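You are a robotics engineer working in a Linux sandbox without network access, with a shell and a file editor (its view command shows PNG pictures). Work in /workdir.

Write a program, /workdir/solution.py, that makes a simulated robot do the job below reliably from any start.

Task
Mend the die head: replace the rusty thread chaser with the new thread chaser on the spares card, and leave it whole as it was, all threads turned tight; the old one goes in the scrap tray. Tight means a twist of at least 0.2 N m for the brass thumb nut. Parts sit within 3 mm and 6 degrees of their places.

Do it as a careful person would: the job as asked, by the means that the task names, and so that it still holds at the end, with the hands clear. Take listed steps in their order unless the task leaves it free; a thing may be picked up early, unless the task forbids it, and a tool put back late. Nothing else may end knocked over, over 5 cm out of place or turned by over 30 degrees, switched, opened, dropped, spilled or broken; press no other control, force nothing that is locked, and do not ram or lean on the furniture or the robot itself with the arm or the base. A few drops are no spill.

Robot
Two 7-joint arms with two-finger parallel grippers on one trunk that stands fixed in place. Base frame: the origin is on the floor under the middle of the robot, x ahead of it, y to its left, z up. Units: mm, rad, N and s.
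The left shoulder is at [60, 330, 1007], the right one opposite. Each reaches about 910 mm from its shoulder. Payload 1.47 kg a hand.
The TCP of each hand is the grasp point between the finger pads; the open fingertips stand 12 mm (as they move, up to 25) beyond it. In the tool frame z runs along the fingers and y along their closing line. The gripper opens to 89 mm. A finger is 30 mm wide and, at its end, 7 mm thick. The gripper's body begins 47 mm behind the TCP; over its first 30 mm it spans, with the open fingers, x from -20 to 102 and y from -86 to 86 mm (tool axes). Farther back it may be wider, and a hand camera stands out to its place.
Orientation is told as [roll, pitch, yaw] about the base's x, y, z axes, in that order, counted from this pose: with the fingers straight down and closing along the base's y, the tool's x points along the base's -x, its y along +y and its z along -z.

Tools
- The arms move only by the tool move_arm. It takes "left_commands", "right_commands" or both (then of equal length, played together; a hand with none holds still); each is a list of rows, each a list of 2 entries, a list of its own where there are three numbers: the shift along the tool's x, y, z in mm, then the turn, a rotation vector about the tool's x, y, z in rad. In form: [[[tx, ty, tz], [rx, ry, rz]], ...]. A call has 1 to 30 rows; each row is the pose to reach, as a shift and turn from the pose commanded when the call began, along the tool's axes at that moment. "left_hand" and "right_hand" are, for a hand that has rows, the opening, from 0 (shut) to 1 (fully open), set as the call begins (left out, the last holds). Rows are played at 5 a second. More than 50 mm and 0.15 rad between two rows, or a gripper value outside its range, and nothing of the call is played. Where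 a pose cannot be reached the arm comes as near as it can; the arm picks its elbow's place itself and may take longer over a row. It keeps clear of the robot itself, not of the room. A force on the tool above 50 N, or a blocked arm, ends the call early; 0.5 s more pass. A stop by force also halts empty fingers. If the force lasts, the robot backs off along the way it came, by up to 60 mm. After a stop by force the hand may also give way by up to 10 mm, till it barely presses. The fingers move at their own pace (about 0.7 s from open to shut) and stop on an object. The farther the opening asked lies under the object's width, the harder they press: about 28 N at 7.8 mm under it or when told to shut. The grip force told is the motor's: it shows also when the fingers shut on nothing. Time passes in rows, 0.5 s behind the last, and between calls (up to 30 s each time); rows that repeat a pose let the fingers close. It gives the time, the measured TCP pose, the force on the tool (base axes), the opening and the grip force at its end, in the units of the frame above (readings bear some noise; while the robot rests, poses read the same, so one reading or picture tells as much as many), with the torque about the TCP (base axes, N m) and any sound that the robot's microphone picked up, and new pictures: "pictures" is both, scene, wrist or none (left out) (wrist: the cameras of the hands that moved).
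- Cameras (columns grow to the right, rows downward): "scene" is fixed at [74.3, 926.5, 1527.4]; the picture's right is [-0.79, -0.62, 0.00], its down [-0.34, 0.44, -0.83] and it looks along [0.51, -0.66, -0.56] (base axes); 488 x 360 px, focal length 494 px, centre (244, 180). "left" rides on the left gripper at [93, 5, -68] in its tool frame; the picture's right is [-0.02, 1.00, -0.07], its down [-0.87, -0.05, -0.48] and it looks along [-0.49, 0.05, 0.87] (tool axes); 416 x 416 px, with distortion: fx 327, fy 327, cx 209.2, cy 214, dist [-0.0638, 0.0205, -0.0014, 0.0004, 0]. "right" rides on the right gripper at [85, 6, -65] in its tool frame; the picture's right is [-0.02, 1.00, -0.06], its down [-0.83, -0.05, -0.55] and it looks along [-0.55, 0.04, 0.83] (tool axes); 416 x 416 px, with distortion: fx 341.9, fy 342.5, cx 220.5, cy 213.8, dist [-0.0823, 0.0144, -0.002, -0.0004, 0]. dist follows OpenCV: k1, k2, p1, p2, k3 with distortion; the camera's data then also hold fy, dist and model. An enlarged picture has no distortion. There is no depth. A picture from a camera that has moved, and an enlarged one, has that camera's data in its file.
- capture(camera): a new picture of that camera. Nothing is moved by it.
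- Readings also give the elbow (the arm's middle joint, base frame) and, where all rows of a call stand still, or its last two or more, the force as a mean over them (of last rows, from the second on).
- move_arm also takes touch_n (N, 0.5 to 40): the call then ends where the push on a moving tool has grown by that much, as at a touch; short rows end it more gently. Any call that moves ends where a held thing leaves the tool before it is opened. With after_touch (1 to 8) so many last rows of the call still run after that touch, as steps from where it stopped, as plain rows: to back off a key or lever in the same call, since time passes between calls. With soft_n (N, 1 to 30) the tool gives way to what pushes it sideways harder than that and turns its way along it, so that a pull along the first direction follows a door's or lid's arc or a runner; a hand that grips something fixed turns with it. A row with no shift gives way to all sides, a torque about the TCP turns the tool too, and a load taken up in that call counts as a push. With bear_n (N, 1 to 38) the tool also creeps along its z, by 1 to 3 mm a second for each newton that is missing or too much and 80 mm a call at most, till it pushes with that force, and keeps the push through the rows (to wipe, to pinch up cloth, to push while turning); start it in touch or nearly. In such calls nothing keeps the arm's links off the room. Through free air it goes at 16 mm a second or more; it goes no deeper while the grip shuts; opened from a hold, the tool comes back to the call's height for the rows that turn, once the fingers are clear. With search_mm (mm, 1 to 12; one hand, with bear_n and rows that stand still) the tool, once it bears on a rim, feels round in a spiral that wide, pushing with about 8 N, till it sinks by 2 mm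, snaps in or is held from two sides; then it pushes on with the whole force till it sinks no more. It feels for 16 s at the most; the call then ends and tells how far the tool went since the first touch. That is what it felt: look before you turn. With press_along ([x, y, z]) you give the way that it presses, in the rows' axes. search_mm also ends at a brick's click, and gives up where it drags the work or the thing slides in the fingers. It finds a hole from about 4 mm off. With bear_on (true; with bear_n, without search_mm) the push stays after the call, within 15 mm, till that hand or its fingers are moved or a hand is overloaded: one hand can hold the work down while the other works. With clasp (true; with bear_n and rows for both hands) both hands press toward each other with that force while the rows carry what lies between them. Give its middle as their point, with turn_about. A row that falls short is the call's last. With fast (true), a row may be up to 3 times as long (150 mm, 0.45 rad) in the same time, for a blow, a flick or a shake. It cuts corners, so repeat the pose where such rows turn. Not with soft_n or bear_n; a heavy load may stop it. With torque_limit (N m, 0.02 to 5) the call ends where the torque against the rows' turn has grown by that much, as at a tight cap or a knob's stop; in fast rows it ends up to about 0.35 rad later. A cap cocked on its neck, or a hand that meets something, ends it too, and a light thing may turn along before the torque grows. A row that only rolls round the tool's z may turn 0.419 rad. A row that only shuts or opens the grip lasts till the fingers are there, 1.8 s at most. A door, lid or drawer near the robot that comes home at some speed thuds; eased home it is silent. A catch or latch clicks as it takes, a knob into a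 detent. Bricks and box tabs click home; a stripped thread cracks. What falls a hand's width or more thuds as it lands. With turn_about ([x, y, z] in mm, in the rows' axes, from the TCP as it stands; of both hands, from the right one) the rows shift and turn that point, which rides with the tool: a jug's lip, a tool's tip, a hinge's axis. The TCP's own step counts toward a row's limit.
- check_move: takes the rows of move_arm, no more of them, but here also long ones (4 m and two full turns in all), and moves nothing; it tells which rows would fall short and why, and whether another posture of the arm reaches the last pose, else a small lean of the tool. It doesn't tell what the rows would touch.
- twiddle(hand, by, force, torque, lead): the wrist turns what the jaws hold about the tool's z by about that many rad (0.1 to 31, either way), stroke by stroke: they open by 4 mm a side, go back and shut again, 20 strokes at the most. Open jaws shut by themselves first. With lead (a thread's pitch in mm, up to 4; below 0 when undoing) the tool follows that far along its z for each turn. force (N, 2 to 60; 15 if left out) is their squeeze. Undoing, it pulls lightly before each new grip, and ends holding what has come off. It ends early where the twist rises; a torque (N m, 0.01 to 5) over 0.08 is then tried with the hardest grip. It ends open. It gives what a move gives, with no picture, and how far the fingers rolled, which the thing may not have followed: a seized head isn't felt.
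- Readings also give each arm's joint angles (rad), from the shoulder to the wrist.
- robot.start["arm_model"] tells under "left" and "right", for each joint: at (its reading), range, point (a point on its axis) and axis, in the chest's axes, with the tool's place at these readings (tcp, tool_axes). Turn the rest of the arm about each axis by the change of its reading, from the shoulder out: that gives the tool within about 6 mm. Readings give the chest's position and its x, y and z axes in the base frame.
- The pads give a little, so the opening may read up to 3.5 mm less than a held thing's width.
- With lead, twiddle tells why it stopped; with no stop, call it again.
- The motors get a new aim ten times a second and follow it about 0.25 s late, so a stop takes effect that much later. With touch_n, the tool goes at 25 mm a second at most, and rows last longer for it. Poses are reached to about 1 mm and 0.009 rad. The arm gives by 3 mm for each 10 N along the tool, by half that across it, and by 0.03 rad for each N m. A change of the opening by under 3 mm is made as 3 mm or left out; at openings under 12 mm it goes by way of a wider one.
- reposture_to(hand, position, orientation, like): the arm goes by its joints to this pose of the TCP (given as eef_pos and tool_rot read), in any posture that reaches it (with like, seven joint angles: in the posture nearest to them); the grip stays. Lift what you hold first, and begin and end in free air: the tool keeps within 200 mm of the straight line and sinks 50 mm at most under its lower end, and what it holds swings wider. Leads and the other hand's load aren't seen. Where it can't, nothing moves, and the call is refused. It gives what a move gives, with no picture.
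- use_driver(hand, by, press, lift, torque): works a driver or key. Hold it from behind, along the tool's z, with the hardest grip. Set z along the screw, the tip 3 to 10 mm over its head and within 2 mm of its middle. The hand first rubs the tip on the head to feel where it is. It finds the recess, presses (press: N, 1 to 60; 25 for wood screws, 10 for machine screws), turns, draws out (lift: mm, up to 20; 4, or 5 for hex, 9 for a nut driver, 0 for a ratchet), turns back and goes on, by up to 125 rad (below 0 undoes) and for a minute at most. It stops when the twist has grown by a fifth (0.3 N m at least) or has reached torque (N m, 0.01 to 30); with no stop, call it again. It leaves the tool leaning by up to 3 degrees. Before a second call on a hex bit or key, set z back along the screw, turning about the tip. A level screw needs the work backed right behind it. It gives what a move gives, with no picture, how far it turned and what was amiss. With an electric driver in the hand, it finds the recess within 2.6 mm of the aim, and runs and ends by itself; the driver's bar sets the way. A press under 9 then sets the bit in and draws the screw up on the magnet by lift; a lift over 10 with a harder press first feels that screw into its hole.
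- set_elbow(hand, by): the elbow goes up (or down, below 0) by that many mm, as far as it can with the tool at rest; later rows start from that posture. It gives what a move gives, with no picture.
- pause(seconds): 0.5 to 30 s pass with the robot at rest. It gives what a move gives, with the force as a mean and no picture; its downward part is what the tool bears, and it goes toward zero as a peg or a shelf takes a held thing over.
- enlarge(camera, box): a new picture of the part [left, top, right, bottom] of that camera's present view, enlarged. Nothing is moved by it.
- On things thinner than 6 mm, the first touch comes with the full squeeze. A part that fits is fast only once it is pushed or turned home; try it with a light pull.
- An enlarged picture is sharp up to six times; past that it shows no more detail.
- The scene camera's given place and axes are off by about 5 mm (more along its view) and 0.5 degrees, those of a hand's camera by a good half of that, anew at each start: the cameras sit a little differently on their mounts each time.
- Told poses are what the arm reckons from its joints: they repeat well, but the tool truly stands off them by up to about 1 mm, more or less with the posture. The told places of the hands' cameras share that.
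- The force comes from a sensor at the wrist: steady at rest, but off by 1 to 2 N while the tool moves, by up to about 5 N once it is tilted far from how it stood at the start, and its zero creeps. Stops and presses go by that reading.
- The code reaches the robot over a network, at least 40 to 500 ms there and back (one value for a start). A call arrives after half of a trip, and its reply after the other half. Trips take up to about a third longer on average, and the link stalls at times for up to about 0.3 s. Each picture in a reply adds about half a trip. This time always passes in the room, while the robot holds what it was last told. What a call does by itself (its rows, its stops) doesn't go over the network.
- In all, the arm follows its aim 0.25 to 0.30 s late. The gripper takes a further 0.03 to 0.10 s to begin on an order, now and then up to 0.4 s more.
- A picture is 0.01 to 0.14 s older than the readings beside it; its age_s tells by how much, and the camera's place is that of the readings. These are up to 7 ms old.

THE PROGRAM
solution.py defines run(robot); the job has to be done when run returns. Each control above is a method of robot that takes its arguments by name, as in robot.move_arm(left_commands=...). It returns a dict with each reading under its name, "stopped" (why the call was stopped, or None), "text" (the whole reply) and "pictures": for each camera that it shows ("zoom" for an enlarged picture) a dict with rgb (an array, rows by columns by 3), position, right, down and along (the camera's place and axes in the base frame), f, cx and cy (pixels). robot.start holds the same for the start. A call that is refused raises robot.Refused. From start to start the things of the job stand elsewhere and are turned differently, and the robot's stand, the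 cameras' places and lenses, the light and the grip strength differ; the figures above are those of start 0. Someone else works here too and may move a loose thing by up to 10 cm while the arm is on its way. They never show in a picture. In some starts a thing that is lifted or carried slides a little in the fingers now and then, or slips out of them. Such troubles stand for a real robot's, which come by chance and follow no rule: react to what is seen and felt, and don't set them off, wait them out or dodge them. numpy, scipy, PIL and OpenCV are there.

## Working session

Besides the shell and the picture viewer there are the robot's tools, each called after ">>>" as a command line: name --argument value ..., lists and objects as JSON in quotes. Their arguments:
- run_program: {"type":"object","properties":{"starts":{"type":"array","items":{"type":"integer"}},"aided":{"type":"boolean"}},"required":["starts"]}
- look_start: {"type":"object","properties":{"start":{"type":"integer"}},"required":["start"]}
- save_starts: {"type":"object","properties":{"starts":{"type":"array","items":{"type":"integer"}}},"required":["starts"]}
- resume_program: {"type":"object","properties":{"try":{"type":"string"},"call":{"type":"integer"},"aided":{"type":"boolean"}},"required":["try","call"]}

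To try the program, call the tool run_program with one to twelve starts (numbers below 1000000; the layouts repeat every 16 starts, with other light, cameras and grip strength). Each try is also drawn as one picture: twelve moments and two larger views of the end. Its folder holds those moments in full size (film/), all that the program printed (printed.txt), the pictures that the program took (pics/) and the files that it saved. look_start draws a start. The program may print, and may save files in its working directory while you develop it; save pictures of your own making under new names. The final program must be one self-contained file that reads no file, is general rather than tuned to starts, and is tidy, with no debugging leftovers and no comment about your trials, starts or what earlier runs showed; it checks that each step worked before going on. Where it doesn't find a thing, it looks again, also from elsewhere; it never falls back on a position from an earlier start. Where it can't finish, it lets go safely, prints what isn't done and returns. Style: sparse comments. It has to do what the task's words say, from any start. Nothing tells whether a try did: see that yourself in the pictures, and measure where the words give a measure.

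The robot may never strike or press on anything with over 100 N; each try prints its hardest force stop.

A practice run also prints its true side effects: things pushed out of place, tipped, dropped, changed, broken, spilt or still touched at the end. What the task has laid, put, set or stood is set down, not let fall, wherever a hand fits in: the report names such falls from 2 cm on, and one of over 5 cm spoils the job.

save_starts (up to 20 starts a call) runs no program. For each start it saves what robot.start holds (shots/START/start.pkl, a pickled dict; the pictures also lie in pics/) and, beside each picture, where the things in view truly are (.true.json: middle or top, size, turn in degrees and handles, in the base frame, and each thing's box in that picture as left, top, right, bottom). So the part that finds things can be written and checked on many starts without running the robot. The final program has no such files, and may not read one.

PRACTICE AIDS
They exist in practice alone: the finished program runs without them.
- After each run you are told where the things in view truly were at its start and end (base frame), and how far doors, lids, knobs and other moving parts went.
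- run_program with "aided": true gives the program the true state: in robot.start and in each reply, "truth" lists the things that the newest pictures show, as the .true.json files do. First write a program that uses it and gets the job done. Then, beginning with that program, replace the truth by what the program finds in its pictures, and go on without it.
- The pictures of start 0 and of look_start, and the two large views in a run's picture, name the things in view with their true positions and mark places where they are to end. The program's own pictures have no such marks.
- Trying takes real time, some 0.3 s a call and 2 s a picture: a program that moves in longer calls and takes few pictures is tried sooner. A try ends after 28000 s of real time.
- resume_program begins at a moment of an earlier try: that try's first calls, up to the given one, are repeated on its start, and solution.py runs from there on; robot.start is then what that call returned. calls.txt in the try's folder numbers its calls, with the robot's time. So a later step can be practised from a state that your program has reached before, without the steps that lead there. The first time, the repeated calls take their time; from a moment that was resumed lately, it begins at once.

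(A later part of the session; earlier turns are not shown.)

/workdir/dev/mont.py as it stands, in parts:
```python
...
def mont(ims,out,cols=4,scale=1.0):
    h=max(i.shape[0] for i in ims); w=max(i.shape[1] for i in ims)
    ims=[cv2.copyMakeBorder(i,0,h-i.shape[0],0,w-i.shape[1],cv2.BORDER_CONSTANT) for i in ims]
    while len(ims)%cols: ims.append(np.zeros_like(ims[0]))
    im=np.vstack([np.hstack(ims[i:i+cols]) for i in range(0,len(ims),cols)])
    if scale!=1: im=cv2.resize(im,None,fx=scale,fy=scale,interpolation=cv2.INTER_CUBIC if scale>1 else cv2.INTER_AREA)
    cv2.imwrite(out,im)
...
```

>>> run_program --starts '[0,1,2,3,4,5,6,7,8,9,10,11]' --aided true

```text
start 0: the program ran to its end; ended at 45 s after 28 calls; force stops 0; side effects: none; picture: runs/016_start0/film.png
truly, at the start (base frame, mm): die head body middle [675.0, 87.0, 768.0], turned -113.0 degrees; thread chaser middle [651.0, 77.0, 774.0], turned -158.0 degrees; thread chaser middle [719.0, -46.0, 749.0], turned -174.0 degrees; die head cover middle [676.0, 87.0, 794.0], turned -112.0 degrees; brass thumb nut middle [691.0, 123.0, 805.0], turned 144.0 degrees; brass thumb nut middle [660.0, 51.0, 802.0], turned -113.0 degrees; scrap tray top [601.0, 297.0, 742.0], turned 119.0 degrees; scrap tray middle [601.0, 297.0, 750.0], turned 119.0 degrees; spares card middle [578.0, -103.0, 741.0], turned -126.0 degrees
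truly, at the end (base frame, mm): die head body middle [675.0, 87.0, 768.0], turned -113.0 degrees; thread chaser middle [719.0, -46.0, 749.0], turned -174.0 degrees; die head cover middle [676.0, 87.0, 794.0], turned -112.0 degrees; brass thumb nut middle [691.0, 123.0, 805.0], turned 144.0 degrees; brass thumb nut middle [660.0, 51.0, 802.0], turned -113.0 degrees; scrap tray top [601.0, 297.0, 742.0], turned 119.0 degrees; scrap tray middle [601.0, 297.0, 750.0], turned 119.0 degrees; spares card middle [578.0, -103.0, 741.0], turned -126.0 degrees
['stopped', 'text', '0.96 times; it has an f, cx and cy of its own', 'truth', 'pictures']

start 1: the program ran to its end; ended at 40 s after 28 calls; force stops 0; side effects: none; picture: runs/016_start1/film.png
truly, at the start (base frame, mm): die head body middle [671.0, 36.0, 774.0], turned -124.0 degrees; thread chaser middle [646.0, 31.0, 780.0], turned -169.0 degrees; thread chaser middle [654.0, -231.0, 754.0], turned 71.0 degrees; thread chaser middle [666.0, 61.0, 780.0], turned 101.0 degrees; die head cover middle [671.0, 36.0, 799.0], turned -124.0 degrees; brass thumb nut middle [693.0, 68.0, 808.0], turned -17.0 degrees; brass thumb nut middle [649.0, 4.0, 808.0], turned -33.0 degrees; scrap tray top [663.0, 190.0, 748.0], turned -106.0 degrees; spares card middle [609.0, -146.0, 747.0], turned -99.0 degrees; scrap tray middle [663.0, 190.0, 756.0], turned -106.0 degrees
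truly, at the end (base frame, mm): die head body middle [671.0, 36.0, 774.0], turned -124.0 degrees; thread chaser middle [646.0, 31.0, 780.0], turned -169.0 degrees; thread chaser middle [654.0, -231.0, 754.0], turned 71.0 degrees; thread chaser middle [666.0, 61.0, 780.0], turned 101.0 degrees; die head cover middle [671.0, 36.0, 799.0], turned -124.0 degrees; brass thumb nut middle [693.0, 68.0, 808.0], turned -17.0 degrees; brass thumb nut middle [649.0, 4.0, 808.0], turned -33.0 degrees; scrap tray top [663.0, 190.0, 748.0], turned -106.0 degrees; spares card middle [609.0, -146.0, 747.0], turned -99.0 degrees; scrap tray middle [663.0, 190.0, 756.0], turned -106.0 degrees
['stopped', 'text', '0.93 times; it has an f, cx and cy of its own', 'truth', 'pictures']

start 2: the program ran to its end; ended at 44 s after 28 calls; force stops 0; side effects: none; picture: runs/016_start2/film.png
truly, at the start (base frame, mm): die head body middle [632.0, 94.0, 774.0], turned -80.0 degrees; thread chaser middle [617.0, 73.0, 780.0], turned -125.0 degrees; thread chaser middle [678.0, -129.0, 754.0], turned 64.0 degrees; thread chaser middle [610.0, 110.0, 780.0], turned 145.0 degrees; die head cover middle [632.0, 94.0, 800.0], turned -80.0 degrees; brass thumb nut middle [625.0, 134.0, 810.0], turned -101.0 degrees; brass thumb nut middle [639.0, 55.0, 812.0], turned -37.0 degrees; scrap tray top [603.0, 246.0, 747.0], turned -165.0 degrees; spares card middle [646.0, -58.0, 746.0], turned -86.0 degrees; scrap tray middle [603.0, 246.0, 755.0], turned -165.0 degrees
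truly, at the end (base frame, mm): die head body middle [632.0, 94.0, 774.0], turned -80.0 degrees; thread chaser middle [678.0, -129.0, 754.0], turned 64.0 degrees; thread chaser middle [610.0, 110.0, 780.0], turned 145.0 degrees; die head cover middle [632.0, 94.0, 800.0], turned -80.0 degrees; brass thumb nut middle [625.0, 134.0, 810.0], turned -101.0 degrees; brass thumb nut middle [639.0, 55.0, 812.0], turned -37.0 degrees; scrap tray top [603.0, 246.0, 747.0], turned -165.0 degrees; scrap tray middle [603.0, 246.0, 755.0], turned -165.0 degrees; spares card middle [646.0, -58.0, 746.0], turned -86.0 degrees
['stopped', 'text', '0.92 times; it has an f, cx and cy of its own', 'truth', 'pictures']

start 3: the program ran to its end; ended at 46 s after 28 calls; force stops 0; side effects: none; picture: runs/016_start3/film.png
truly, at the start (base frame, mm): die head body middle [666.0, 125.0, 778.0], turned -9.0 degrees; thread chaser middle [588.0, -48.0, 759.0], turned 99.0 degrees; die head cover middle [666.0, 125.0, 802.0], turned -9.0 degrees; brass thumb nut middle [629.0, 131.0, 811.0], turned -49.0 degrees; brass thumb nut middle [703.0, 119.0, 810.0], turned 73.0 degrees; rusty thread chaser middle [646.0, 111.0, 783.0], turned -144.0 degrees; scrap tray top [625.0, 357.0, 753.0], turned -76.0 degrees; spares card middle [696.0, -75.0, 752.0], turned -49.0 degrees; scrap tray middle [625.0, 357.0, 761.0], turned -76.0 degrees
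truly, at the end (base frame, mm): die head body middle [666.0, 125.0, 778.0], turned -9.0 degrees; thread chaser middle [588.0, -48.0, 759.0], turned 99.0 degrees; die head cover middle [666.0, 125.0, 802.0], turned -9.0 degrees; brass thumb nut middle [629.0, 131.0, 811.0], turned -49.0 degrees; brass thumb nut middle [703.0, 119.0, 810.0], turned 73.0 degrees; scrap tray top [625.0, 357.0, 753.0], turned -76.0 degrees; scrap tray middle [625.0, 357.0, 761.0], turned -76.0 degrees; spares card middle [696.0, -75.0, 752.0], turned -49.0 degrees
['stopped', 'text', '0.97 times; it has an f, cx and cy of its own', 'truth', 'pictures']

start 4: the program ran to its end; ended at 51 s after 28 calls; force stops 0; side effects: none; picture: runs/016_start4/film.png
truly, at the start (base frame, mm): die head body middle [624.0, -6.0, 773.0], turned -85.0 degrees; thread chaser middle [700.0, -160.0, 753.0], turned -109.0 degrees; die head cover middle [624.0, -6.0, 798.0], turned -85.0 degrees; brass thumb nut middle [620.0, 33.0, 807.0], turned -85.0 degrees; brass thumb nut middle [627.0, -45.0, 807.0], turned -85.0 degrees; scrap tray top [677.0, 210.0, 747.0], turned 136.0 degrees; scrap tray middle [677.0, 210.0, 755.0], turned 136.0 degrees; spares card middle [624.0, -125.0, 746.0], turned -101.0 degrees; leaflet middle [892.0, 86.0, 867.0], turned -100.0 degrees
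truly, at the end (base frame, mm): die head body middle [624.0, -6.0, 773.0], turned -85.0 degrees; thread chaser middle [700.0, -160.0, 753.0], turned -109.0 degrees; die head cover middle [624.0, -6.0, 798.0], turned -85.0 degrees; brass thumb nut middle [620.0, 33.0, 807.0], turned -85.0 degrees; brass thumb nut middle [627.0, -45.0, 807.0], turned -85.0 degrees; scrap tray top [677.0, 210.0, 747.0], turned 136.0 degrees; spares card middle [624.0, -125.0, 746.0], turned -101.0 degrees; scrap tray middle [677.0, 210.0, 755.0], turned 136.0 degrees
['stopped', 'text', '0.95 times; it has an f, cx and cy of its own', 'truth', 'pictures']

start 5: the program ran to its end; ended at 46 s after 28 calls; force stops 0; side effects: none; picture: runs/016_start5/film.png
truly, at the start (base frame, mm): die head body middle [686.0, -42.0, 774.0], turned -96.0 degrees; thread chaser middle [667.0, -58.0, 780.0], turned -141.0 degrees; thread chaser middle [574.0, -56.0, 756.0], turned 53.0 degrees; die head cover middle [686.0, -42.0, 798.0], turned -96.0 degrees; brass thumb nut middle [690.0, -5.0, 809.0], turned 108.0 degrees; brass thumb nut middle [682.0, -79.0, 808.0], turned -114.0 degrees; scrap tray top [629.0, 161.0, 750.0], turned -124.0 degrees; scrap tray middle [629.0, 161.0, 758.0], turned -124.0 degrees; spares card middle [627.0, -214.0, 749.0], turned -98.0 degrees
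truly, at the end (base frame, mm): die head body middle [686.0, -42.0, 774.0], turned -96.0 degrees; thread chaser middle [574.0, -56.0, 756.0], turned 53.0 degrees; die head cover middle [686.0, -42.0, 798.0], turned -96.0 degrees; brass thumb nut middle [690.0, -5.0, 809.0], turned 108.0 degrees; brass thumb nut middle [682.0, -79.0, 808.0], turned -114.0 degrees; scrap tray top [629.0, 161.0, 750.0], turned -124.0 degrees; spares card middle [627.0, -214.0, 749.0], turned -98.0 degrees; scrap tray middle [629.0, 161.0, 758.0], turned -124.0 degrees
['stopped', 'text', '0.94 times; it has an f, cx and cy of its own', 'truth', 'pictures']

start 6: the program ran to its end; ended at 48 s after 28 calls; force stops 0; side effects: none; picture: runs/016_start6/film.png
truly, at the start (base frame, mm): die head body middle [646.0, -127.0, 769.0], turned -68.0 degrees; thread chaser middle [562.0, -1.0, 749.0], turned -99.0 degrees; die head cover middle [645.0, -127.0, 794.0], turned -69.0 degrees; brass thumb nut middle [631.0, -91.0, 804.0], turned -83.0 degrees; brass thumb nut middle [660.0, -164.0, 804.0], turned -127.0 degrees; scrap tray top [686.0, 94.0, 742.0], turned -117.0 degrees; spares card middle [661.0, -309.0, 742.0], turned -53.0 degrees; scrap tray middle [686.0, 94.0, 750.0], turned -117.0 degrees; leaflet middle [878.0, -174.0, 882.0], turned -92.0 degrees
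truly, at the end (base frame, mm): die head body middle [646.0, -127.0, 769.0], turned -68.0 degrees; thread chaser middle [562.0, -1.0, 749.0], turned -99.0 degrees; die head cover middle [645.0, -127.0, 794.0], turned -69.0 degrees; brass thumb nut middle [631.0, -91.0, 804.0], turned -83.0 degrees; brass thumb nut middle [660.0, -164.0, 804.0], turned -127.0 degrees; scrap tray top [686.0, 94.0, 742.0], turned -117.0 degrees; spares card middle [661.0, -309.0, 742.0], turned -53.0 degrees; scrap tray middle [686.0, 94.0, 750.0], turned -117.0 degrees
['stopped', 'text', '0.97 times; it has an f, cx and cy of its own', 'truth', 'pictures']

start 7: the program ran to its end; ended at 44 s after 28 calls; force stops 0; side effects: none; picture: runs/016_start7/film.png
truly, at the start (base frame, mm): die head body middle [651.0, -39.0, 767.0], turned -78.0 degrees; thread chaser middle [637.0, -61.0, 773.0], turned -123.0 degrees; thread chaser middle [693.0, -236.0, 748.0], turned -124.0 degrees; die head cover middle [651.0, -39.0, 793.0], turned -78.0 degrees; brass thumb nut middle [643.0, -1.0, 804.0], turned 178.0 degrees; brass thumb nut middle [660.0, -77.0, 802.0], turned 35.0 degrees; rusty thread chaser middle [665.0, -17.0, 773.0], turned 57.0 degrees; scrap tray top [613.0, 252.0, 741.0], turned -109.0 degrees; spares card middle [673.0, -163.0, 740.0], turned -75.0 degrees; leaflet middle [892.0, -37.0, 872.0], turned -86.0 degrees; scrap tray middle [613.0, 252.0, 749.0], turned -109.0 degrees
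truly, at the end (base frame, mm): die head body middle [651.0, -39.0, 767.0], turned -78.0 degrees; thread chaser middle [693.0, -236.0, 748.0], turned -124.0 degrees; die head cover middle [651.0, -39.0, 793.0], turned -78.0 degrees; brass thumb nut middle [643.0, -1.0, 804.0], turned 178.0 degrees; brass thumb nut middle [660.0, -77.0, 802.0], turned 35.0 degrees; scrap tray top [613.0, 252.0, 741.0], turned -109.0 degrees; scrap tray middle [613.0, 252.0, 749.0], turned -109.0 degrees; spares card middle [673.0, -163.0, 740.0], turned -75.0 degrees
['stopped', 'text', '0.93 times; it has an f, cx and cy of its own', 'truth', 'pictures']

start 8: the program ran to its end; ended at 52 s after 29 calls; force stops 0; side effects: none; picture: runs/016_start8/film.png
truly, at the start (base frame, mm): die head body middle [648.0, 70.0, 761.0], turned -105.0 degrees; thread chaser middle [626.0, 57.0, 766.0], turned -150.0 degrees; thread chaser middle [674.0, 184.0, 741.0], turned 121.0 degrees; die head cover middle [648.0, 70.0, 786.0], turned -105.0 degrees; brass thumb nut middle [659.0, 107.0, 794.0], turned -105.0 degrees; brass thumb nut middle [638.0, 32.0, 794.0], turned -105.0 degrees; scrap tray top [603.0, 322.0, 734.0], turned -74.0 degrees; spares card middle [643.0, -91.0, 733.0], turned -95.0 degrees
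truly, at the end (base frame, mm): die head body middle [648.0, 70.0, 761.0], turned -105.0 degrees; thread chaser middle [674.0, 184.0, 741.0], turned 121.0 degrees; die head cover middle [648.0, 70.0, 786.0], turned -105.0 degrees; brass thumb nut middle [659.0, 107.0, 794.0], turned -105.0 degrees; brass thumb nut middle [638.0, 32.0, 794.0], turned -105.0 degrees; scrap tray top [603.0, 322.0, 734.0], turned -74.0 degrees; scrap tray middle [603.0, 322.0, 743.0], turned -74.0 degrees; spares card middle [643.0, -91.0, 733.0], turned -95.0 degrees
['stopped', 'text', '0.93 times; it has an f, cx and cy of its own', 'truth', 'pictures']

start 9: the program ran to its end; ended at 50 s after 28 calls; force stops 0; side effects: none; picture: runs/016_start9/film.png
truly, at the start (base frame, mm): die head body middle [676.0, -2.0, 777.0], turned -160.0 degrees; thread chaser middle [652.0, 8.0, 783.0], turned 155.0 degrees; thread chaser middle [676.0, -233.0, 757.0], turned -156.0 degrees; die head cover middle [676.0, -3.0, 802.0], turned -160.0 degrees; brass thumb nut middle [712.0, 11.0, 811.0], turned -160.0 degrees; brass thumb nut middle [639.0, -16.0, 812.0], turned 123.0 degrees; scrap tray top [672.0, 239.0, 751.0], turned 18.0 degrees; spares card middle [616.0, -165.0, 750.0], turned -69.0 degrees; scrap tray middle [672.0, 239.0, 759.0], turned 18.0 degrees
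truly, at the end (base frame, mm): die head body middle [676.0, -2.0, 777.0], turned -160.0 degrees; thread chaser middle [652.0, 8.0, 783.0], turned 155.0 degrees; thread chaser middle [676.0, -233.0, 757.0], turned -156.0 degrees; die head cover middle [676.0, -3.0, 802.0], turned -160.0 degrees; brass thumb nut middle [712.0, 11.0, 811.0], turned -160.0 degrees; brass thumb nut middle [639.0, -16.0, 812.0], turned 123.0 degrees; scrap tray top [672.0, 239.0, 751.0], turned 18.0 degrees; spares card middle [616.0, -165.0, 750.0], turned -69.0 degrees; scrap tray middle [672.0, 239.0, 759.0], turned 18.0 degrees
['stopped', 'text', '0.94 times; it has an f, cx and cy of its own', 'truth', 'pictures']

start 10: the program ran to its end; ended at 51 s after 28 calls; force stops 0; side effects: none; picture: runs/016_start10/film.png
truly, at the start (base frame, mm): die head body middle [640.0, -26.0, 767.0], turned -109.0 degrees; thread chaser middle [726.0, 65.0, 748.0], turned -77.0 degrees; die head cover middle [640.0, -26.0, 792.0], turned -109.0 degrees; brass thumb nut middle [653.0, 10.0, 802.0], turned -128.0 degrees; brass thumb nut middle [628.0, -62.0, 800.0], turned -109.0 degrees; scrap tray top [646.0, 174.0, 741.0], turned -58.0 degrees; scrap tray middle [646.0, 174.0, 750.0], turned -58.0 degrees
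truly, at the end (base frame, mm): die head body middle [640.0, -26.0, 767.0], turned -109.0 degrees; thread chaser middle [726.0, 65.0, 748.0], turned -77.0 degrees; die head cover middle [640.0, -26.0, 792.0], turned -109.0 degrees; brass thumb nut middle [653.0, 10.0, 802.0], turned -128.0 degrees; brass thumb nut middle [628.0, -62.0, 800.0], turned -109.0 degrees; scrap tray top [646.0, 174.0, 741.0], turned -58.0 degrees; spares card middle [622.0, -258.0, 741.0], turned -39.0 degrees; scrap tray middle [646.0, 174.0, 750.0], turned -58.0 degrees
['stopped', 'text', '0.93 times; it has an f, cx and cy of its own', 'truth', 'pictures']

start 11: the program ran to its end; ended at 45 s after 28 calls; force stops 0; side effects: none; picture: runs/016_start11/film.png
truly, at the start (base frame, mm): die head body middle [679.0, 16.0, 763.0], turned -75.0 degrees; thread chaser middle [592.0, -46.0, 744.0], turned -64.0 degrees; thread chaser middle [658.0, 28.0, 768.0], turned 150.0 degrees; die head cover middle [679.0, 16.0, 787.0], turned -75.0 degrees; brass thumb nut middle [670.0, 52.0, 797.0], turned 4.0 degrees; brass thumb nut middle [689.0, -21.0, 797.0], turned 33.0 degrees; scrap tray top [626.0, 230.0, 737.0], turned -103.0 degrees; scrap tray middle [626.0, 230.0, 745.0], turned -103.0 degrees; spares card middle [692.0, -143.0, 736.0], turned -111.0 degrees
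truly, at the end (base frame, mm): die head body middle [679.0, 16.0, 763.0], turned -75.0 degrees; thread chaser middle [592.0, -46.0, 744.0], turned -64.0 degrees; thread chaser middle [658.0, 28.0, 768.0], turned 150.0 degrees; die head cover middle [679.0, 16.0, 787.0], turned -75.0 degrees; brass thumb nut middle [670.0, 52.0, 797.0], turned 4.0 degrees; brass thumb nut middle [689.0, -21.0, 797.0], turned 33.0 degrees; scrap tray top [626.0, 230.0, 737.0], turned -103.0 degrees; scrap tray middle [626.0, 230.0, 745.0], turned -103.0 degrees; spares card middle [692.0, -143.0, 736.0], turned -111.0 degrees
SHORT left [683.  14. 868.] (array([ 0., -0.,  0.]), np.float64(-0.46944651307162344)) 8.270632555916563 ['left hand out of reach, approached as far as the arm can: row 11 (row 11: joint 1 at its end (1 is at the shoulder); short by 20.0 mm and 0.035 rad)']
SHORT left [682.  19. 868.] (array([ 0., -0.,  0.]), np.float64(0.7305534869283765)) 11.96566292610487 ['left hand out of reach, approached as far as the arm can: row 2 (row 2: joint 1 at its end (1 is at the shoulder); short by 2.0 mm and 0.087 rad)']
SHORT left [677.  20. 868.] (array([ 0., -0.,  0.]), np.float64(1.9305534869283765)) 16.737770840499934 ['left hand out of reach, approached as far as the arm can: row 4 (row 4: joint 1 at its end (1 is at the shoulder); short by 2.0 mm and 0.105 rad)']
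['stopped', 'text', '0.94 times; it has an f, cx and cy of its own', 'truth', 'pictures']
```

```bash
cd /workdir && ls && ls dev runs | head -80 && cat dev/p1_arm.py
```

```text
dev
pics
runs
shots
solution.py
start0
dev:
base.py
mont.py
p1_arm.py
pk.py

runs:
002_start0
003_start0
004_start0
005_start0
006_start0
007_start0
008_start0
010_start0
011_start0
012_start0
013_start0
014_start0
015_start0
016_start0
016_start1
016_start10
016_start11
016_start2
016_start3
016_start4
016_start5
016_start6
016_start7
016_start8
016_start9
"""Mends the die head: nuts and cover off, rusty chaser out, new chaser in, cover and nuts on."""
import cv2
import numpy as np
from scipy import ndimage
from scipy.spatial.transform import Rotation

UP = np.array([0.0, 0.0, 1.0])
FINGERS_DOWN = np.diag([-1.0, 1.0, -1.0])
STILL = [[[0, 0, 0], [0, 0, 0]]]
FULL_OPENING = 88.9


class Trouble(Exception):
    """A step did not work."""


class Slipped(Trouble):
    """What the hand held has left it."""


# ---------------------------------------------------------------- geometry

def pose(position=(0, 0, 0), rotation=np.eye(3)):
    T = np.eye(4)
    T[:3, :3], T[:3, 3] = rotation, position
    return T


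def turn(x=0.0, y=0.0, z=0.0):
    return cv2.Rodrigues(np.array([x, y, z], float))[0]


def upright(x, y, z, yaw=0.0):
    return pose((x, y, z), turn(z=yaw))


def shifted(T, by):
    return pose(T[:3, 3] + by, T[:3, :3])


def apply(T, points):
    return np.asarray(points, float) @ T[:3, :3].T + T[:3, 3]


def inverse(T):
    return pose(-T[:3, :3].T @ T[:3, 3], T[:3, :3].T)


def wrap(angle):
    return (angle + np.pi) % (2 * np.pi) - np.pi


def heading(T):
    return np.arctan2(T[1, 0], T[0, 0])


def rotvec(R):
    return Rotation.from_matrix(R).as_rotvec()


def length(v):
    return np.linalg.norm(v, axis=-1)


def hand_axes(yaw, lean=0.0):
    """Fingers down, leaning about the closing line toward the camera's side."""
    return turn(z=yaw) @ turn(y=-lean) @ FINGERS_DOWN


def tip_reach(opening):
    """How far the fingertips stand beyond the TCP."""
    return np.sqrt(55.0 ** 2 - (opening / 2 - 9.0) ** 2) - 30.0


# ---------------------------------------------------------------- arms

class Arm:
    POSTURES = {"left": [1.55, -0.8, -1.0, 2.05, -0.65, 1.55, -2.4], "right": [0.75, -0.15, -0.25, 1.95, 0, 1.35, -2.4]}

    def __init__(self, robot, side):
        self.robot, self.side = robot, side
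        self.sign = 1 if side == "left" else -1
        self.shoulder = np.array([60.0, 330.0 * self.sign, 1007.0])
        self.rest = pose((420, 290 * self.sign, 1000), hand_axes(0.3 * self.sign))
        self.reply = robot.start
        self.aim = self.pose
        self.mount = np.eye(4)

    def reading(self, name):
        return np.array(self.reply[f"{self.side}_{name}"], float)

    @property
    def pose(self):
        R = Rotation.from_euler("xyz", self.reading("tool_rot")).as_matrix()
        return pose(self.reading("eef_pos"), R @ FINGERS_DOWN)

    @property
    def opening(self):
        return float(self.reading("width"))

    def split(self, T):
        """The tool's tilt and its yaw, counted so that the wrist never has to pass its stop."""
        axis = np.cross(-UP, T[:3, 2])
        tilt = axis / max(length(axis), 1e-9) * np.arctan2(length(axis), -T[2, 2])
        yaw = heading(turn(*tilt).T @ T[:3, :3] @ FINGERS_DOWN)
        return tilt, self.sign * ((self.sign * yaw + 1.25) % (2 * np.pi) - 1.25)

    def spare_reach(self, T):
        """Millimetres of arm left at this pose; below zero it is out of reach."""
        hub = T[:3, 3] - 247 * T[:3, 2]
        home = T[:3, :3].T @ (self.shoulder - hub)
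        roll = (self.sign * np.arctan2(home[1], home[0]) + 0.2) % (2 * np.pi) - 0.2
        if roll > 4.6:
            return -100.0
        link = self.sign * max(roll, 0.15)
        wrist = hub + T[:3, :3] @ [76 * np.cos(link), 76 * np.sin(link), 0]
        return 641 - length(wrist - self.shoulder)

    def line(self, start, end, step=40.0):
        (tilt0, yaw0), (tilt1, yaw1) = self.split(start), self.split(end)
        shift = end[:3, 3] - start[:3, 3]
        swing = np.hypot(length(tilt1 - tilt0), yaw1 - yaw0)
        count = int(np.ceil(max(length(shift) / step, swing / 0.12, 1)))
        return [pose(start[:3, 3] + k * shift, turn(*(tilt0 + k * (tilt1 - tilt0))) @ hand_axes(yaw0 + k * (yaw1 - yaw0)))
                for k in np.arange(1, count + 1) / count]

    def play(self, rows, opening=None, **options):
        """One call of move_arm; gives the reason if it ended early."""
        options[self.side + "_commands"] = rows
        if opening is not None:
            options[self.side + "_hand"] = float(np.clip(opening / FULL_OPENING, 0, 1))
        self.reply = self.robot.move_arm(**options)
        self.aim = self.aim @ pose(rows[-1][0], turn(*rows[-1][1]))
        off = inverse(self.aim) @ self.pose
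        if self.reply["stopped"] or "bear_n" in options or length(off[:3, 3]) > 6 or length(rotvec(off[:3, :3])) > 0.04:
            self.aim = self.pose
        return self.reply["stopped"]

    def follow(self, path, opening=None, **options):
        for first in range(0, len(path), 30):
            steps = [inverse(self.aim) @ T for T in path[first:first + 30]]
            stop = self.play([[T[:3, 3].tolist(), rotvec(T[:3, :3]).tolist()] for T in steps], opening, **options)
            if stop:
                return stop
        return None

    def go(self, T, step=40.0, opening=None, **options):
        return self.follow(self.line(self.aim, T, step) + [T], opening, **options)

    def get_ready(self):
        joints = self.reading("joint angles")
        if joints[6] > 0:
            self.reply = self.robot.reposture_to(hand=self.side, position=self.rest[:3, 3].tolist(),
                                                 orientation=[0, 0, 0.3 * self.sign], like=self.POSTURES[self.side])
            self.aim = self.pose
        self.go(self.rest)
```

```bash
cd /workdir && sed -n '/^def run/,$p' solution.py | head -150; cat dev/mont.py dev/pk.py
```

```text
def run(robot):
    L, R = Arm(robot, "left"), Arm(robot, "right")
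    out, things = [], {}
    def note(r):
        for t in r.get("truth", []):
            if "centre" in t: things[(t["name"], tuple(t["centre"]))] = t
    note(robot.start)
    def shot(a, tag, at=None, half=None):
        box = [0, 0, 416, 416]
        if at is not None:
            c = robot.start["pictures"][a.side]
            T0 = Arm(robot, a.side).pose
            C = a.pose @ inverse(T0) @ pose(c["position"], np.array([c["right"], c["down"], c["along"]]).T)
            p = apply(inverse(C), at)
            h = min(c["f"] * half / p[2], 208)
            u = np.clip(c["f"] * p[:2] / p[2] + [c["cx"], c["cy"]], h, 416 - h)
            box = [int(u[0] - h), int(u[1] - h), int(u[0] - h) + int(2 * h), int(u[1] - h) + int(2 * h)]
        r = robot.enlarge(camera=a.side, box=box)
        note(r)
        out.append(dict(tag=tag, side=a.side, pic=r["pictures"]["zoom"], T=a.pose, w=a.opening, truth=r.get("truth"), keys=list(r)))
    def go(a, T, **k):
        a.go(T, **k)
        if "out of reach" in a.reply["text"] or a.reply["stopped"]:
            print("SHORT", a.side, np.round(T[:3, 3]), a.split(T), a.spare_reach(T), [l for l in a.reply["text"].split("\n") if "reach" in l or "stopped" in l])
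    L.get_ready(); R.get_ready()
    for a in (L, R):
        for y, w in ((310, 15), (170, 70), (30, 45)):
            go(a, pose((530, y * a.sign, 970), hand_axes(0.0)), opening=w)
            shot(a, "survey")
        go(a, a.rest, opening=60)
    body = [t for t in things.values() if "body" in t["name"]][-1]
    c = np.array(body["centre"]); z0 = body["foot_top_z"][0]
    def view(a, at, yaw, back):
        for lean in np.arange(0, 0.7, 0.05):
            d = at - a.shoulder; az = np.arctan2(d[1], d[0])
            Rm = turn(lean * np.sin(az), -lean * np.cos(az)) @ hand_axes(az + a.sign * yaw)
            T = pose(at - Rm @ [88 - 0.55 * (back + 67), 0, back], Rm)
            if a.spare_reach(T) > 0: return T
    a = L if c[1] > 0 else R
    at = np.array([c[0], c[1], z0 + 50])
    for yaw, w in ((0.0, 80), (1.2, 55), (2.4, 30)):
        go(a, view(a, at, yaw, 85), opening=w); shot(a, "head")
    go(a, a.rest, opening=60)
    ch = [t for t in things.values() if t["name"] == "thread chaser" and t["foot_top_z"][0] < z0 + 10][-1]
    at = np.array(ch["centre"])
    a = L if at[1] > 0 else R
    for yaw in (0.0, 1.5):
        go(a, view(a, at, yaw, 115), opening=80); shot(a, "chaser", at, 45)
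    go(a, a.rest)
    pickle.dump(dict(shots=out, things=list(things.values())), open("data.pkl", "wb"))
    print(out[0]["keys"])
import sys,cv2,numpy as np
def mont(ims,out,cols=4,scale=1.0):
    h=max(i.shape[0] for i in ims); w=max(i.shape[1] for i in ims)
    ims=[cv2.copyMakeBorder(i,0,h-i.shape[0],0,w-i.shape[1],cv2.BORDER_CONSTANT) for i in ims]
    while len(ims)%cols: ims.append(np.zeros_like(ims[0]))
    im=np.vstack([np.hstack(ims[i:i+cols]) for i in range(0,len(ims),cols)])
    if scale!=1: im=cv2.resize(im,None,fx=scale,fy=scale,interpolation=cv2.INTER_CUBIC if scale>1 else cv2.INTER_AREA)
    cv2.imwrite(out,im)
if __name__=="__main__":
    mont([cv2.imread(f) for f in sys.argv[4:]],sys.argv[1],int(sys.argv[2]),float(sys.argv[3]))
import sys,pickle
sys.path.insert(0,'/workdir/dev')
from mont import mont
def pic(f):
    r=pickle.load(open(f,'rb'))
    return list(r['pictures'].values())[0] if 'pictures' in r else r
if __name__=="__main__":
    mont([pic(sys.argv[3]+'/'+n+'.pkl')['rgb'][:,:,::-1].copy() for n in sys.argv[4:]],'/workdir/pics/m.png',int(sys.argv[1]),float(sys.argv[2]))
```

>>> run_program --starts '[12,13,14,15]' --aided true

```text
start 12: the program ran to its end; ended at 42 s after 28 calls; force stops 0; side effects: none; picture: runs/017_start12/film.png
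truly, at the start (base frame, mm): die head body middle [660.0, 27.0, 759.0], turned -124.0 degrees; thread chaser middle [631.0, -85.0, 741.0], turned -54.0 degrees; die head cover middle [660.0, 27.0, 783.0], turned -124.0 degrees; brass thumb nut middle [681.0, 58.0, 793.0], turned -177.0 degrees; brass thumb nut middle [640.0, -4.0, 794.0], turned 165.0 degrees; rusty thread chaser middle [656.0, 51.0, 765.0], turned 101.0 degrees; scrap tray top [607.0, 179.0, 734.0], turned -59.0 degrees; scrap tray middle [607.0, 179.0, 742.0], turned -59.0 degrees; spares card middle [619.0, -159.0, 733.0], turned -95.0 degrees; leaflet middle [887.0, 50.0, 857.0], turned -93.0 degrees
truly, at the end (base frame, mm): die head body middle [660.0, 27.0, 759.0], turned -124.0 degrees; thread chaser middle [631.0, -85.0, 741.0], turned -54.0 degrees; die head cover middle [660.0, 27.0, 783.0], turned -124.0 degrees; brass thumb nut middle [681.0, 58.0, 793.0], turned -177.0 degrees; brass thumb nut middle [640.0, -4.0, 794.0], turned 165.0 degrees; rusty thread chaser middle [656.0, 51.0, 765.0], turned 101.0 degrees; scrap tray top [607.0, 179.0, 734.0], turned -59.0 degrees; scrap tray middle [607.0, 179.0, 742.0], turned -59.0 degrees; spares card middle [619.0, -159.0, 733.0], turned -95.0 degrees
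['stopped', 'text', '0.94 times; it has an f, cx and cy of its own', 'truth', 'pictures']

start 13: the program ran to its end; ended at 41 s after 28 calls; force stops 0; side effects: none; picture: runs/017_start13/film.png
truly, at the start (base frame, mm): die head body middle [713.0, -99.0, 770.0], turned -80.0 degrees; thread chaser middle [699.0, -119.0, 775.0], turned -125.0 degrees; thread chaser middle [599.0, -160.0, 751.0], turned 148.0 degrees; die head cover middle [714.0, -99.0, 794.0], turned -80.0 degrees; brass thumb nut middle [707.0, -62.0, 802.0], turned -80.0 degrees; brass thumb nut middle [720.0, -135.0, 803.0], turned 118.0 degrees; scrap tray top [687.0, 163.0, 745.0], turned -96.0 degrees; scrap tray middle [687.0, 163.0, 753.0], turned -96.0 degrees; spares card middle [710.0, -263.0, 744.0], turned -106.0 degrees
truly, at the end (base frame, mm): die head body middle [713.0, -99.0, 770.0], turned -80.0 degrees; thread chaser middle [599.0, -160.0, 751.0], turned 148.0 degrees; die head cover middle [714.0, -99.0, 794.0], turned -80.0 degrees; brass thumb nut middle [707.0, -62.0, 802.0], turned -80.0 degrees; brass thumb nut middle [720.0, -135.0, 803.0], turned 118.0 degrees; scrap tray top [687.0, 163.0, 745.0], turned -96.0 degrees; spares card middle [710.0, -263.0, 744.0], turned -106.0 degrees; scrap tray middle [687.0, 163.0, 753.0], turned -96.0 degrees
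['stopped', 'text', '0.94 times; it has an f, cx and cy of its own', 'truth', 'pictures']

start 14: the program ran to its end; ended at 56 s after 28 calls; force stops 0; side effects: none; picture: runs/017_start14/film.png
truly, at the start (base frame, mm): die head body middle [660.0, -109.0, 766.0], turned -64.0 degrees; thread chaser middle [591.0, 9.0, 747.0], turned -125.0 degrees; die head cover middle [660.0, -109.0, 790.0], turned -64.0 degrees; brass thumb nut middle [644.0, -76.0, 798.0], turned -64.0 degrees; brass thumb nut middle [677.0, -142.0, 800.0], turned 55.0 degrees; scrap tray top [684.0, 61.0, 741.0], turned -92.0 degrees; scrap tray middle [684.0, 61.0, 749.0], turned -92.0 degrees; spares card middle [635.0, -341.0, 740.0], turned -42.0 degrees
truly, at the end (base frame, mm): die head body middle [660.0, -109.0, 766.0], turned -64.0 degrees; thread chaser middle [591.0, 9.0, 747.0], turned -125.0 degrees; die head cover middle [660.0, -109.0, 790.0], turned -64.0 degrees; brass thumb nut middle [644.0, -76.0, 798.0], turned -64.0 degrees; brass thumb nut middle [677.0, -142.0, 800.0], turned 55.0 degrees; scrap tray top [684.0, 61.0, 741.0], turned -92.0 degrees; spares card middle [635.0, -341.0, 740.0], turned -42.0 degrees; scrap tray middle [684.0, 61.0, 749.0], turned -92.0 degrees
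['stopped', 'text', '0.97 times; it has an f, cx and cy of its own', 'truth', 'pictures']

start 15: the program ran to its end; ended at 55 s after 29 calls; force stops 0; side effects: none; picture: runs/017_start15/film.png
truly, at the start (base frame, mm): die head body middle [626.0, 136.0, 760.0], turned -118.0 degrees; thread chaser middle [812.0, -104.0, 741.0], turned -145.0 degrees; die head cover middle [626.0, 136.0, 784.0], turned -118.0 degrees; brass thumb nut middle [643.0, 168.0, 793.0], turned 19.0 degrees; brass thumb nut middle [609.0, 103.0, 792.0], turned -118.0 degrees; scrap tray top [618.0, 353.0, 735.0], turned -95.0 degrees; spares card middle [665.0, -92.0, 734.0], turned -44.0 degrees
truly, at the end (base frame, mm): die head body middle [626.0, 136.0, 760.0], turned -118.0 degrees; thread chaser middle [812.0, -104.0, 741.0], turned -145.0 degrees; die head cover middle [626.0, 136.0, 784.0], turned -118.0 degrees; brass thumb nut middle [643.0, 168.0, 793.0], turned 19.0 degrees; brass thumb nut middle [609.0, 103.0, 792.0], turned -118.0 degrees; scrap tray top [618.0, 353.0, 735.0], turned -95.0 degrees; scrap tray middle [618.0, 353.0, 743.0], turned -95.0 degrees; spares card middle [665.0, -92.0, 734.0], turned -44.0 degrees
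['stopped', 'text', '0.95 times; it has an f, cx and cy of its own', 'truth', 'pictures']
```

```bash
cd /workdir && cat > dev/look.py <<'E'
import sys,pickle
sys.path.insert(0,'/workdir/dev')
from mont import mont
d=pickle.load(open(sys.argv[1]+'/data.pkl','rb'))
mont([s['pic']['rgb'][:,:,::-1].copy() for s in d['shots']],'pics/m.png',4,1.0)
E
python3 dev/look.py runs/016_start0; python3 -c "
import pickle
d=pickle.load(open('runs/016_start0/data.pkl','rb'))
for t in d['things']: print(t)
print({k:v for k,v in d['shots'][0]['pic'].items() if k!='rgb'})
print(d['shots'][0]['keys'])
"
```

```text
{'name': 'die head body', 'centre': [675.0, 87.0, 768.0], 'size': [110.0, 110.0, 61.0], 'yaw': -113.0, 'tilt': 0, 'foot_top_z': [738.0, 799.0]}
{'name': 'thread chaser', 'centre': [651.0, 77.0, 774.0], 'size': [34.0, 12.0, 22.0], 'yaw': -158.0, 'tilt': 0, 'foot_top_z': [763.0, 785.0]}
{'name': 'thread chaser', 'centre': [719.0, -46.0, 749.0], 'size': [34.0, 12.0, 22.0], 'yaw': -174.0, 'tilt': 0, 'foot_top_z': [738.0, 759.0]}
{'name': 'die head cover', 'centre': [676.0, 87.0, 794.0], 'size': [98.0, 97.0, 18.0], 'yaw': -112.0, 'tilt': 0, 'foot_top_z': [785.0, 803.0]}
{'name': 'brass thumb nut', 'centre': [691.0, 123.0, 805.0], 'size': [27.0, 27.0, 24.0], 'yaw': 144.0, 'tilt': 0, 'foot_top_z': [793.0, 816.0]}
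{'name': 'brass thumb nut', 'centre': [660.0, 51.0, 802.0], 'size': [27.0, 27.0, 24.0], 'yaw': -113.0, 'tilt': 0, 'foot_top_z': [791.0, 814.0]}
{'name': 'scrap tray', 'centre': [601.0, 297.0, 750.0], 'size': [117.0, 95.0, 24.0], 'yaw': 119.0, 'tilt': 0, 'foot_top_z': [738.0, 762.0]}
{'name': 'spares card', 'centre': [578.0, -103.0, 741.0], 'size': [60.0, 72.0, 6.0], 'yaw': -126.0, 'tilt': 0, 'foot_top_z': [738.0, 744.0]}
{'name': 'thread chaser', 'centre': [666.0, 111.0, 774.0], 'size': [34.0, 12.0, 22.0], 'yaw': 112.0, 'tilt': 0, 'foot_top_z': [763.0, 785.0]}
{'name': 'leaflet', 'centre': [869.0, 104.0, 868.0], 'size': [411.0, 188.0, 259.0], 'yaw': -89.0, 'tilt': 0, 'foot_top_z': [738.0, 997.0]}
{'name': 'rusty thread chaser', 'centre': [700.0, 97.0, 774.0], 'size': [34.0, 12.0, 22.0], 'yaw': 22.0, 'tilt': 0, 'foot_top_z': [763.0, 785.0]}
{'name': 'thread chaser', 'centre': [685.0, 63.0, 774.0], 'size': [34.0, 12.0, 22.0], 'yaw': -68.0, 'tilt': 0, 'foot_top_z': [763.0, 785.0]}
{'position': array([ 437.9,  314.7, 1036.9]), 'right': array([0.021 , 0.9978, 0.0634]), 'down': array([ 0.8727, -0.0492,  0.4859]), 'along': array([ 0.4878,  0.0452, -0.8717]), 'f': 313.4, 'cx': 209.4, 'cy': 213.2, 'age_s': 0.032}
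['stopped', 'text', '0.96 times; it has an f, cx and cy of its own', 'truth', 'pictures']
```

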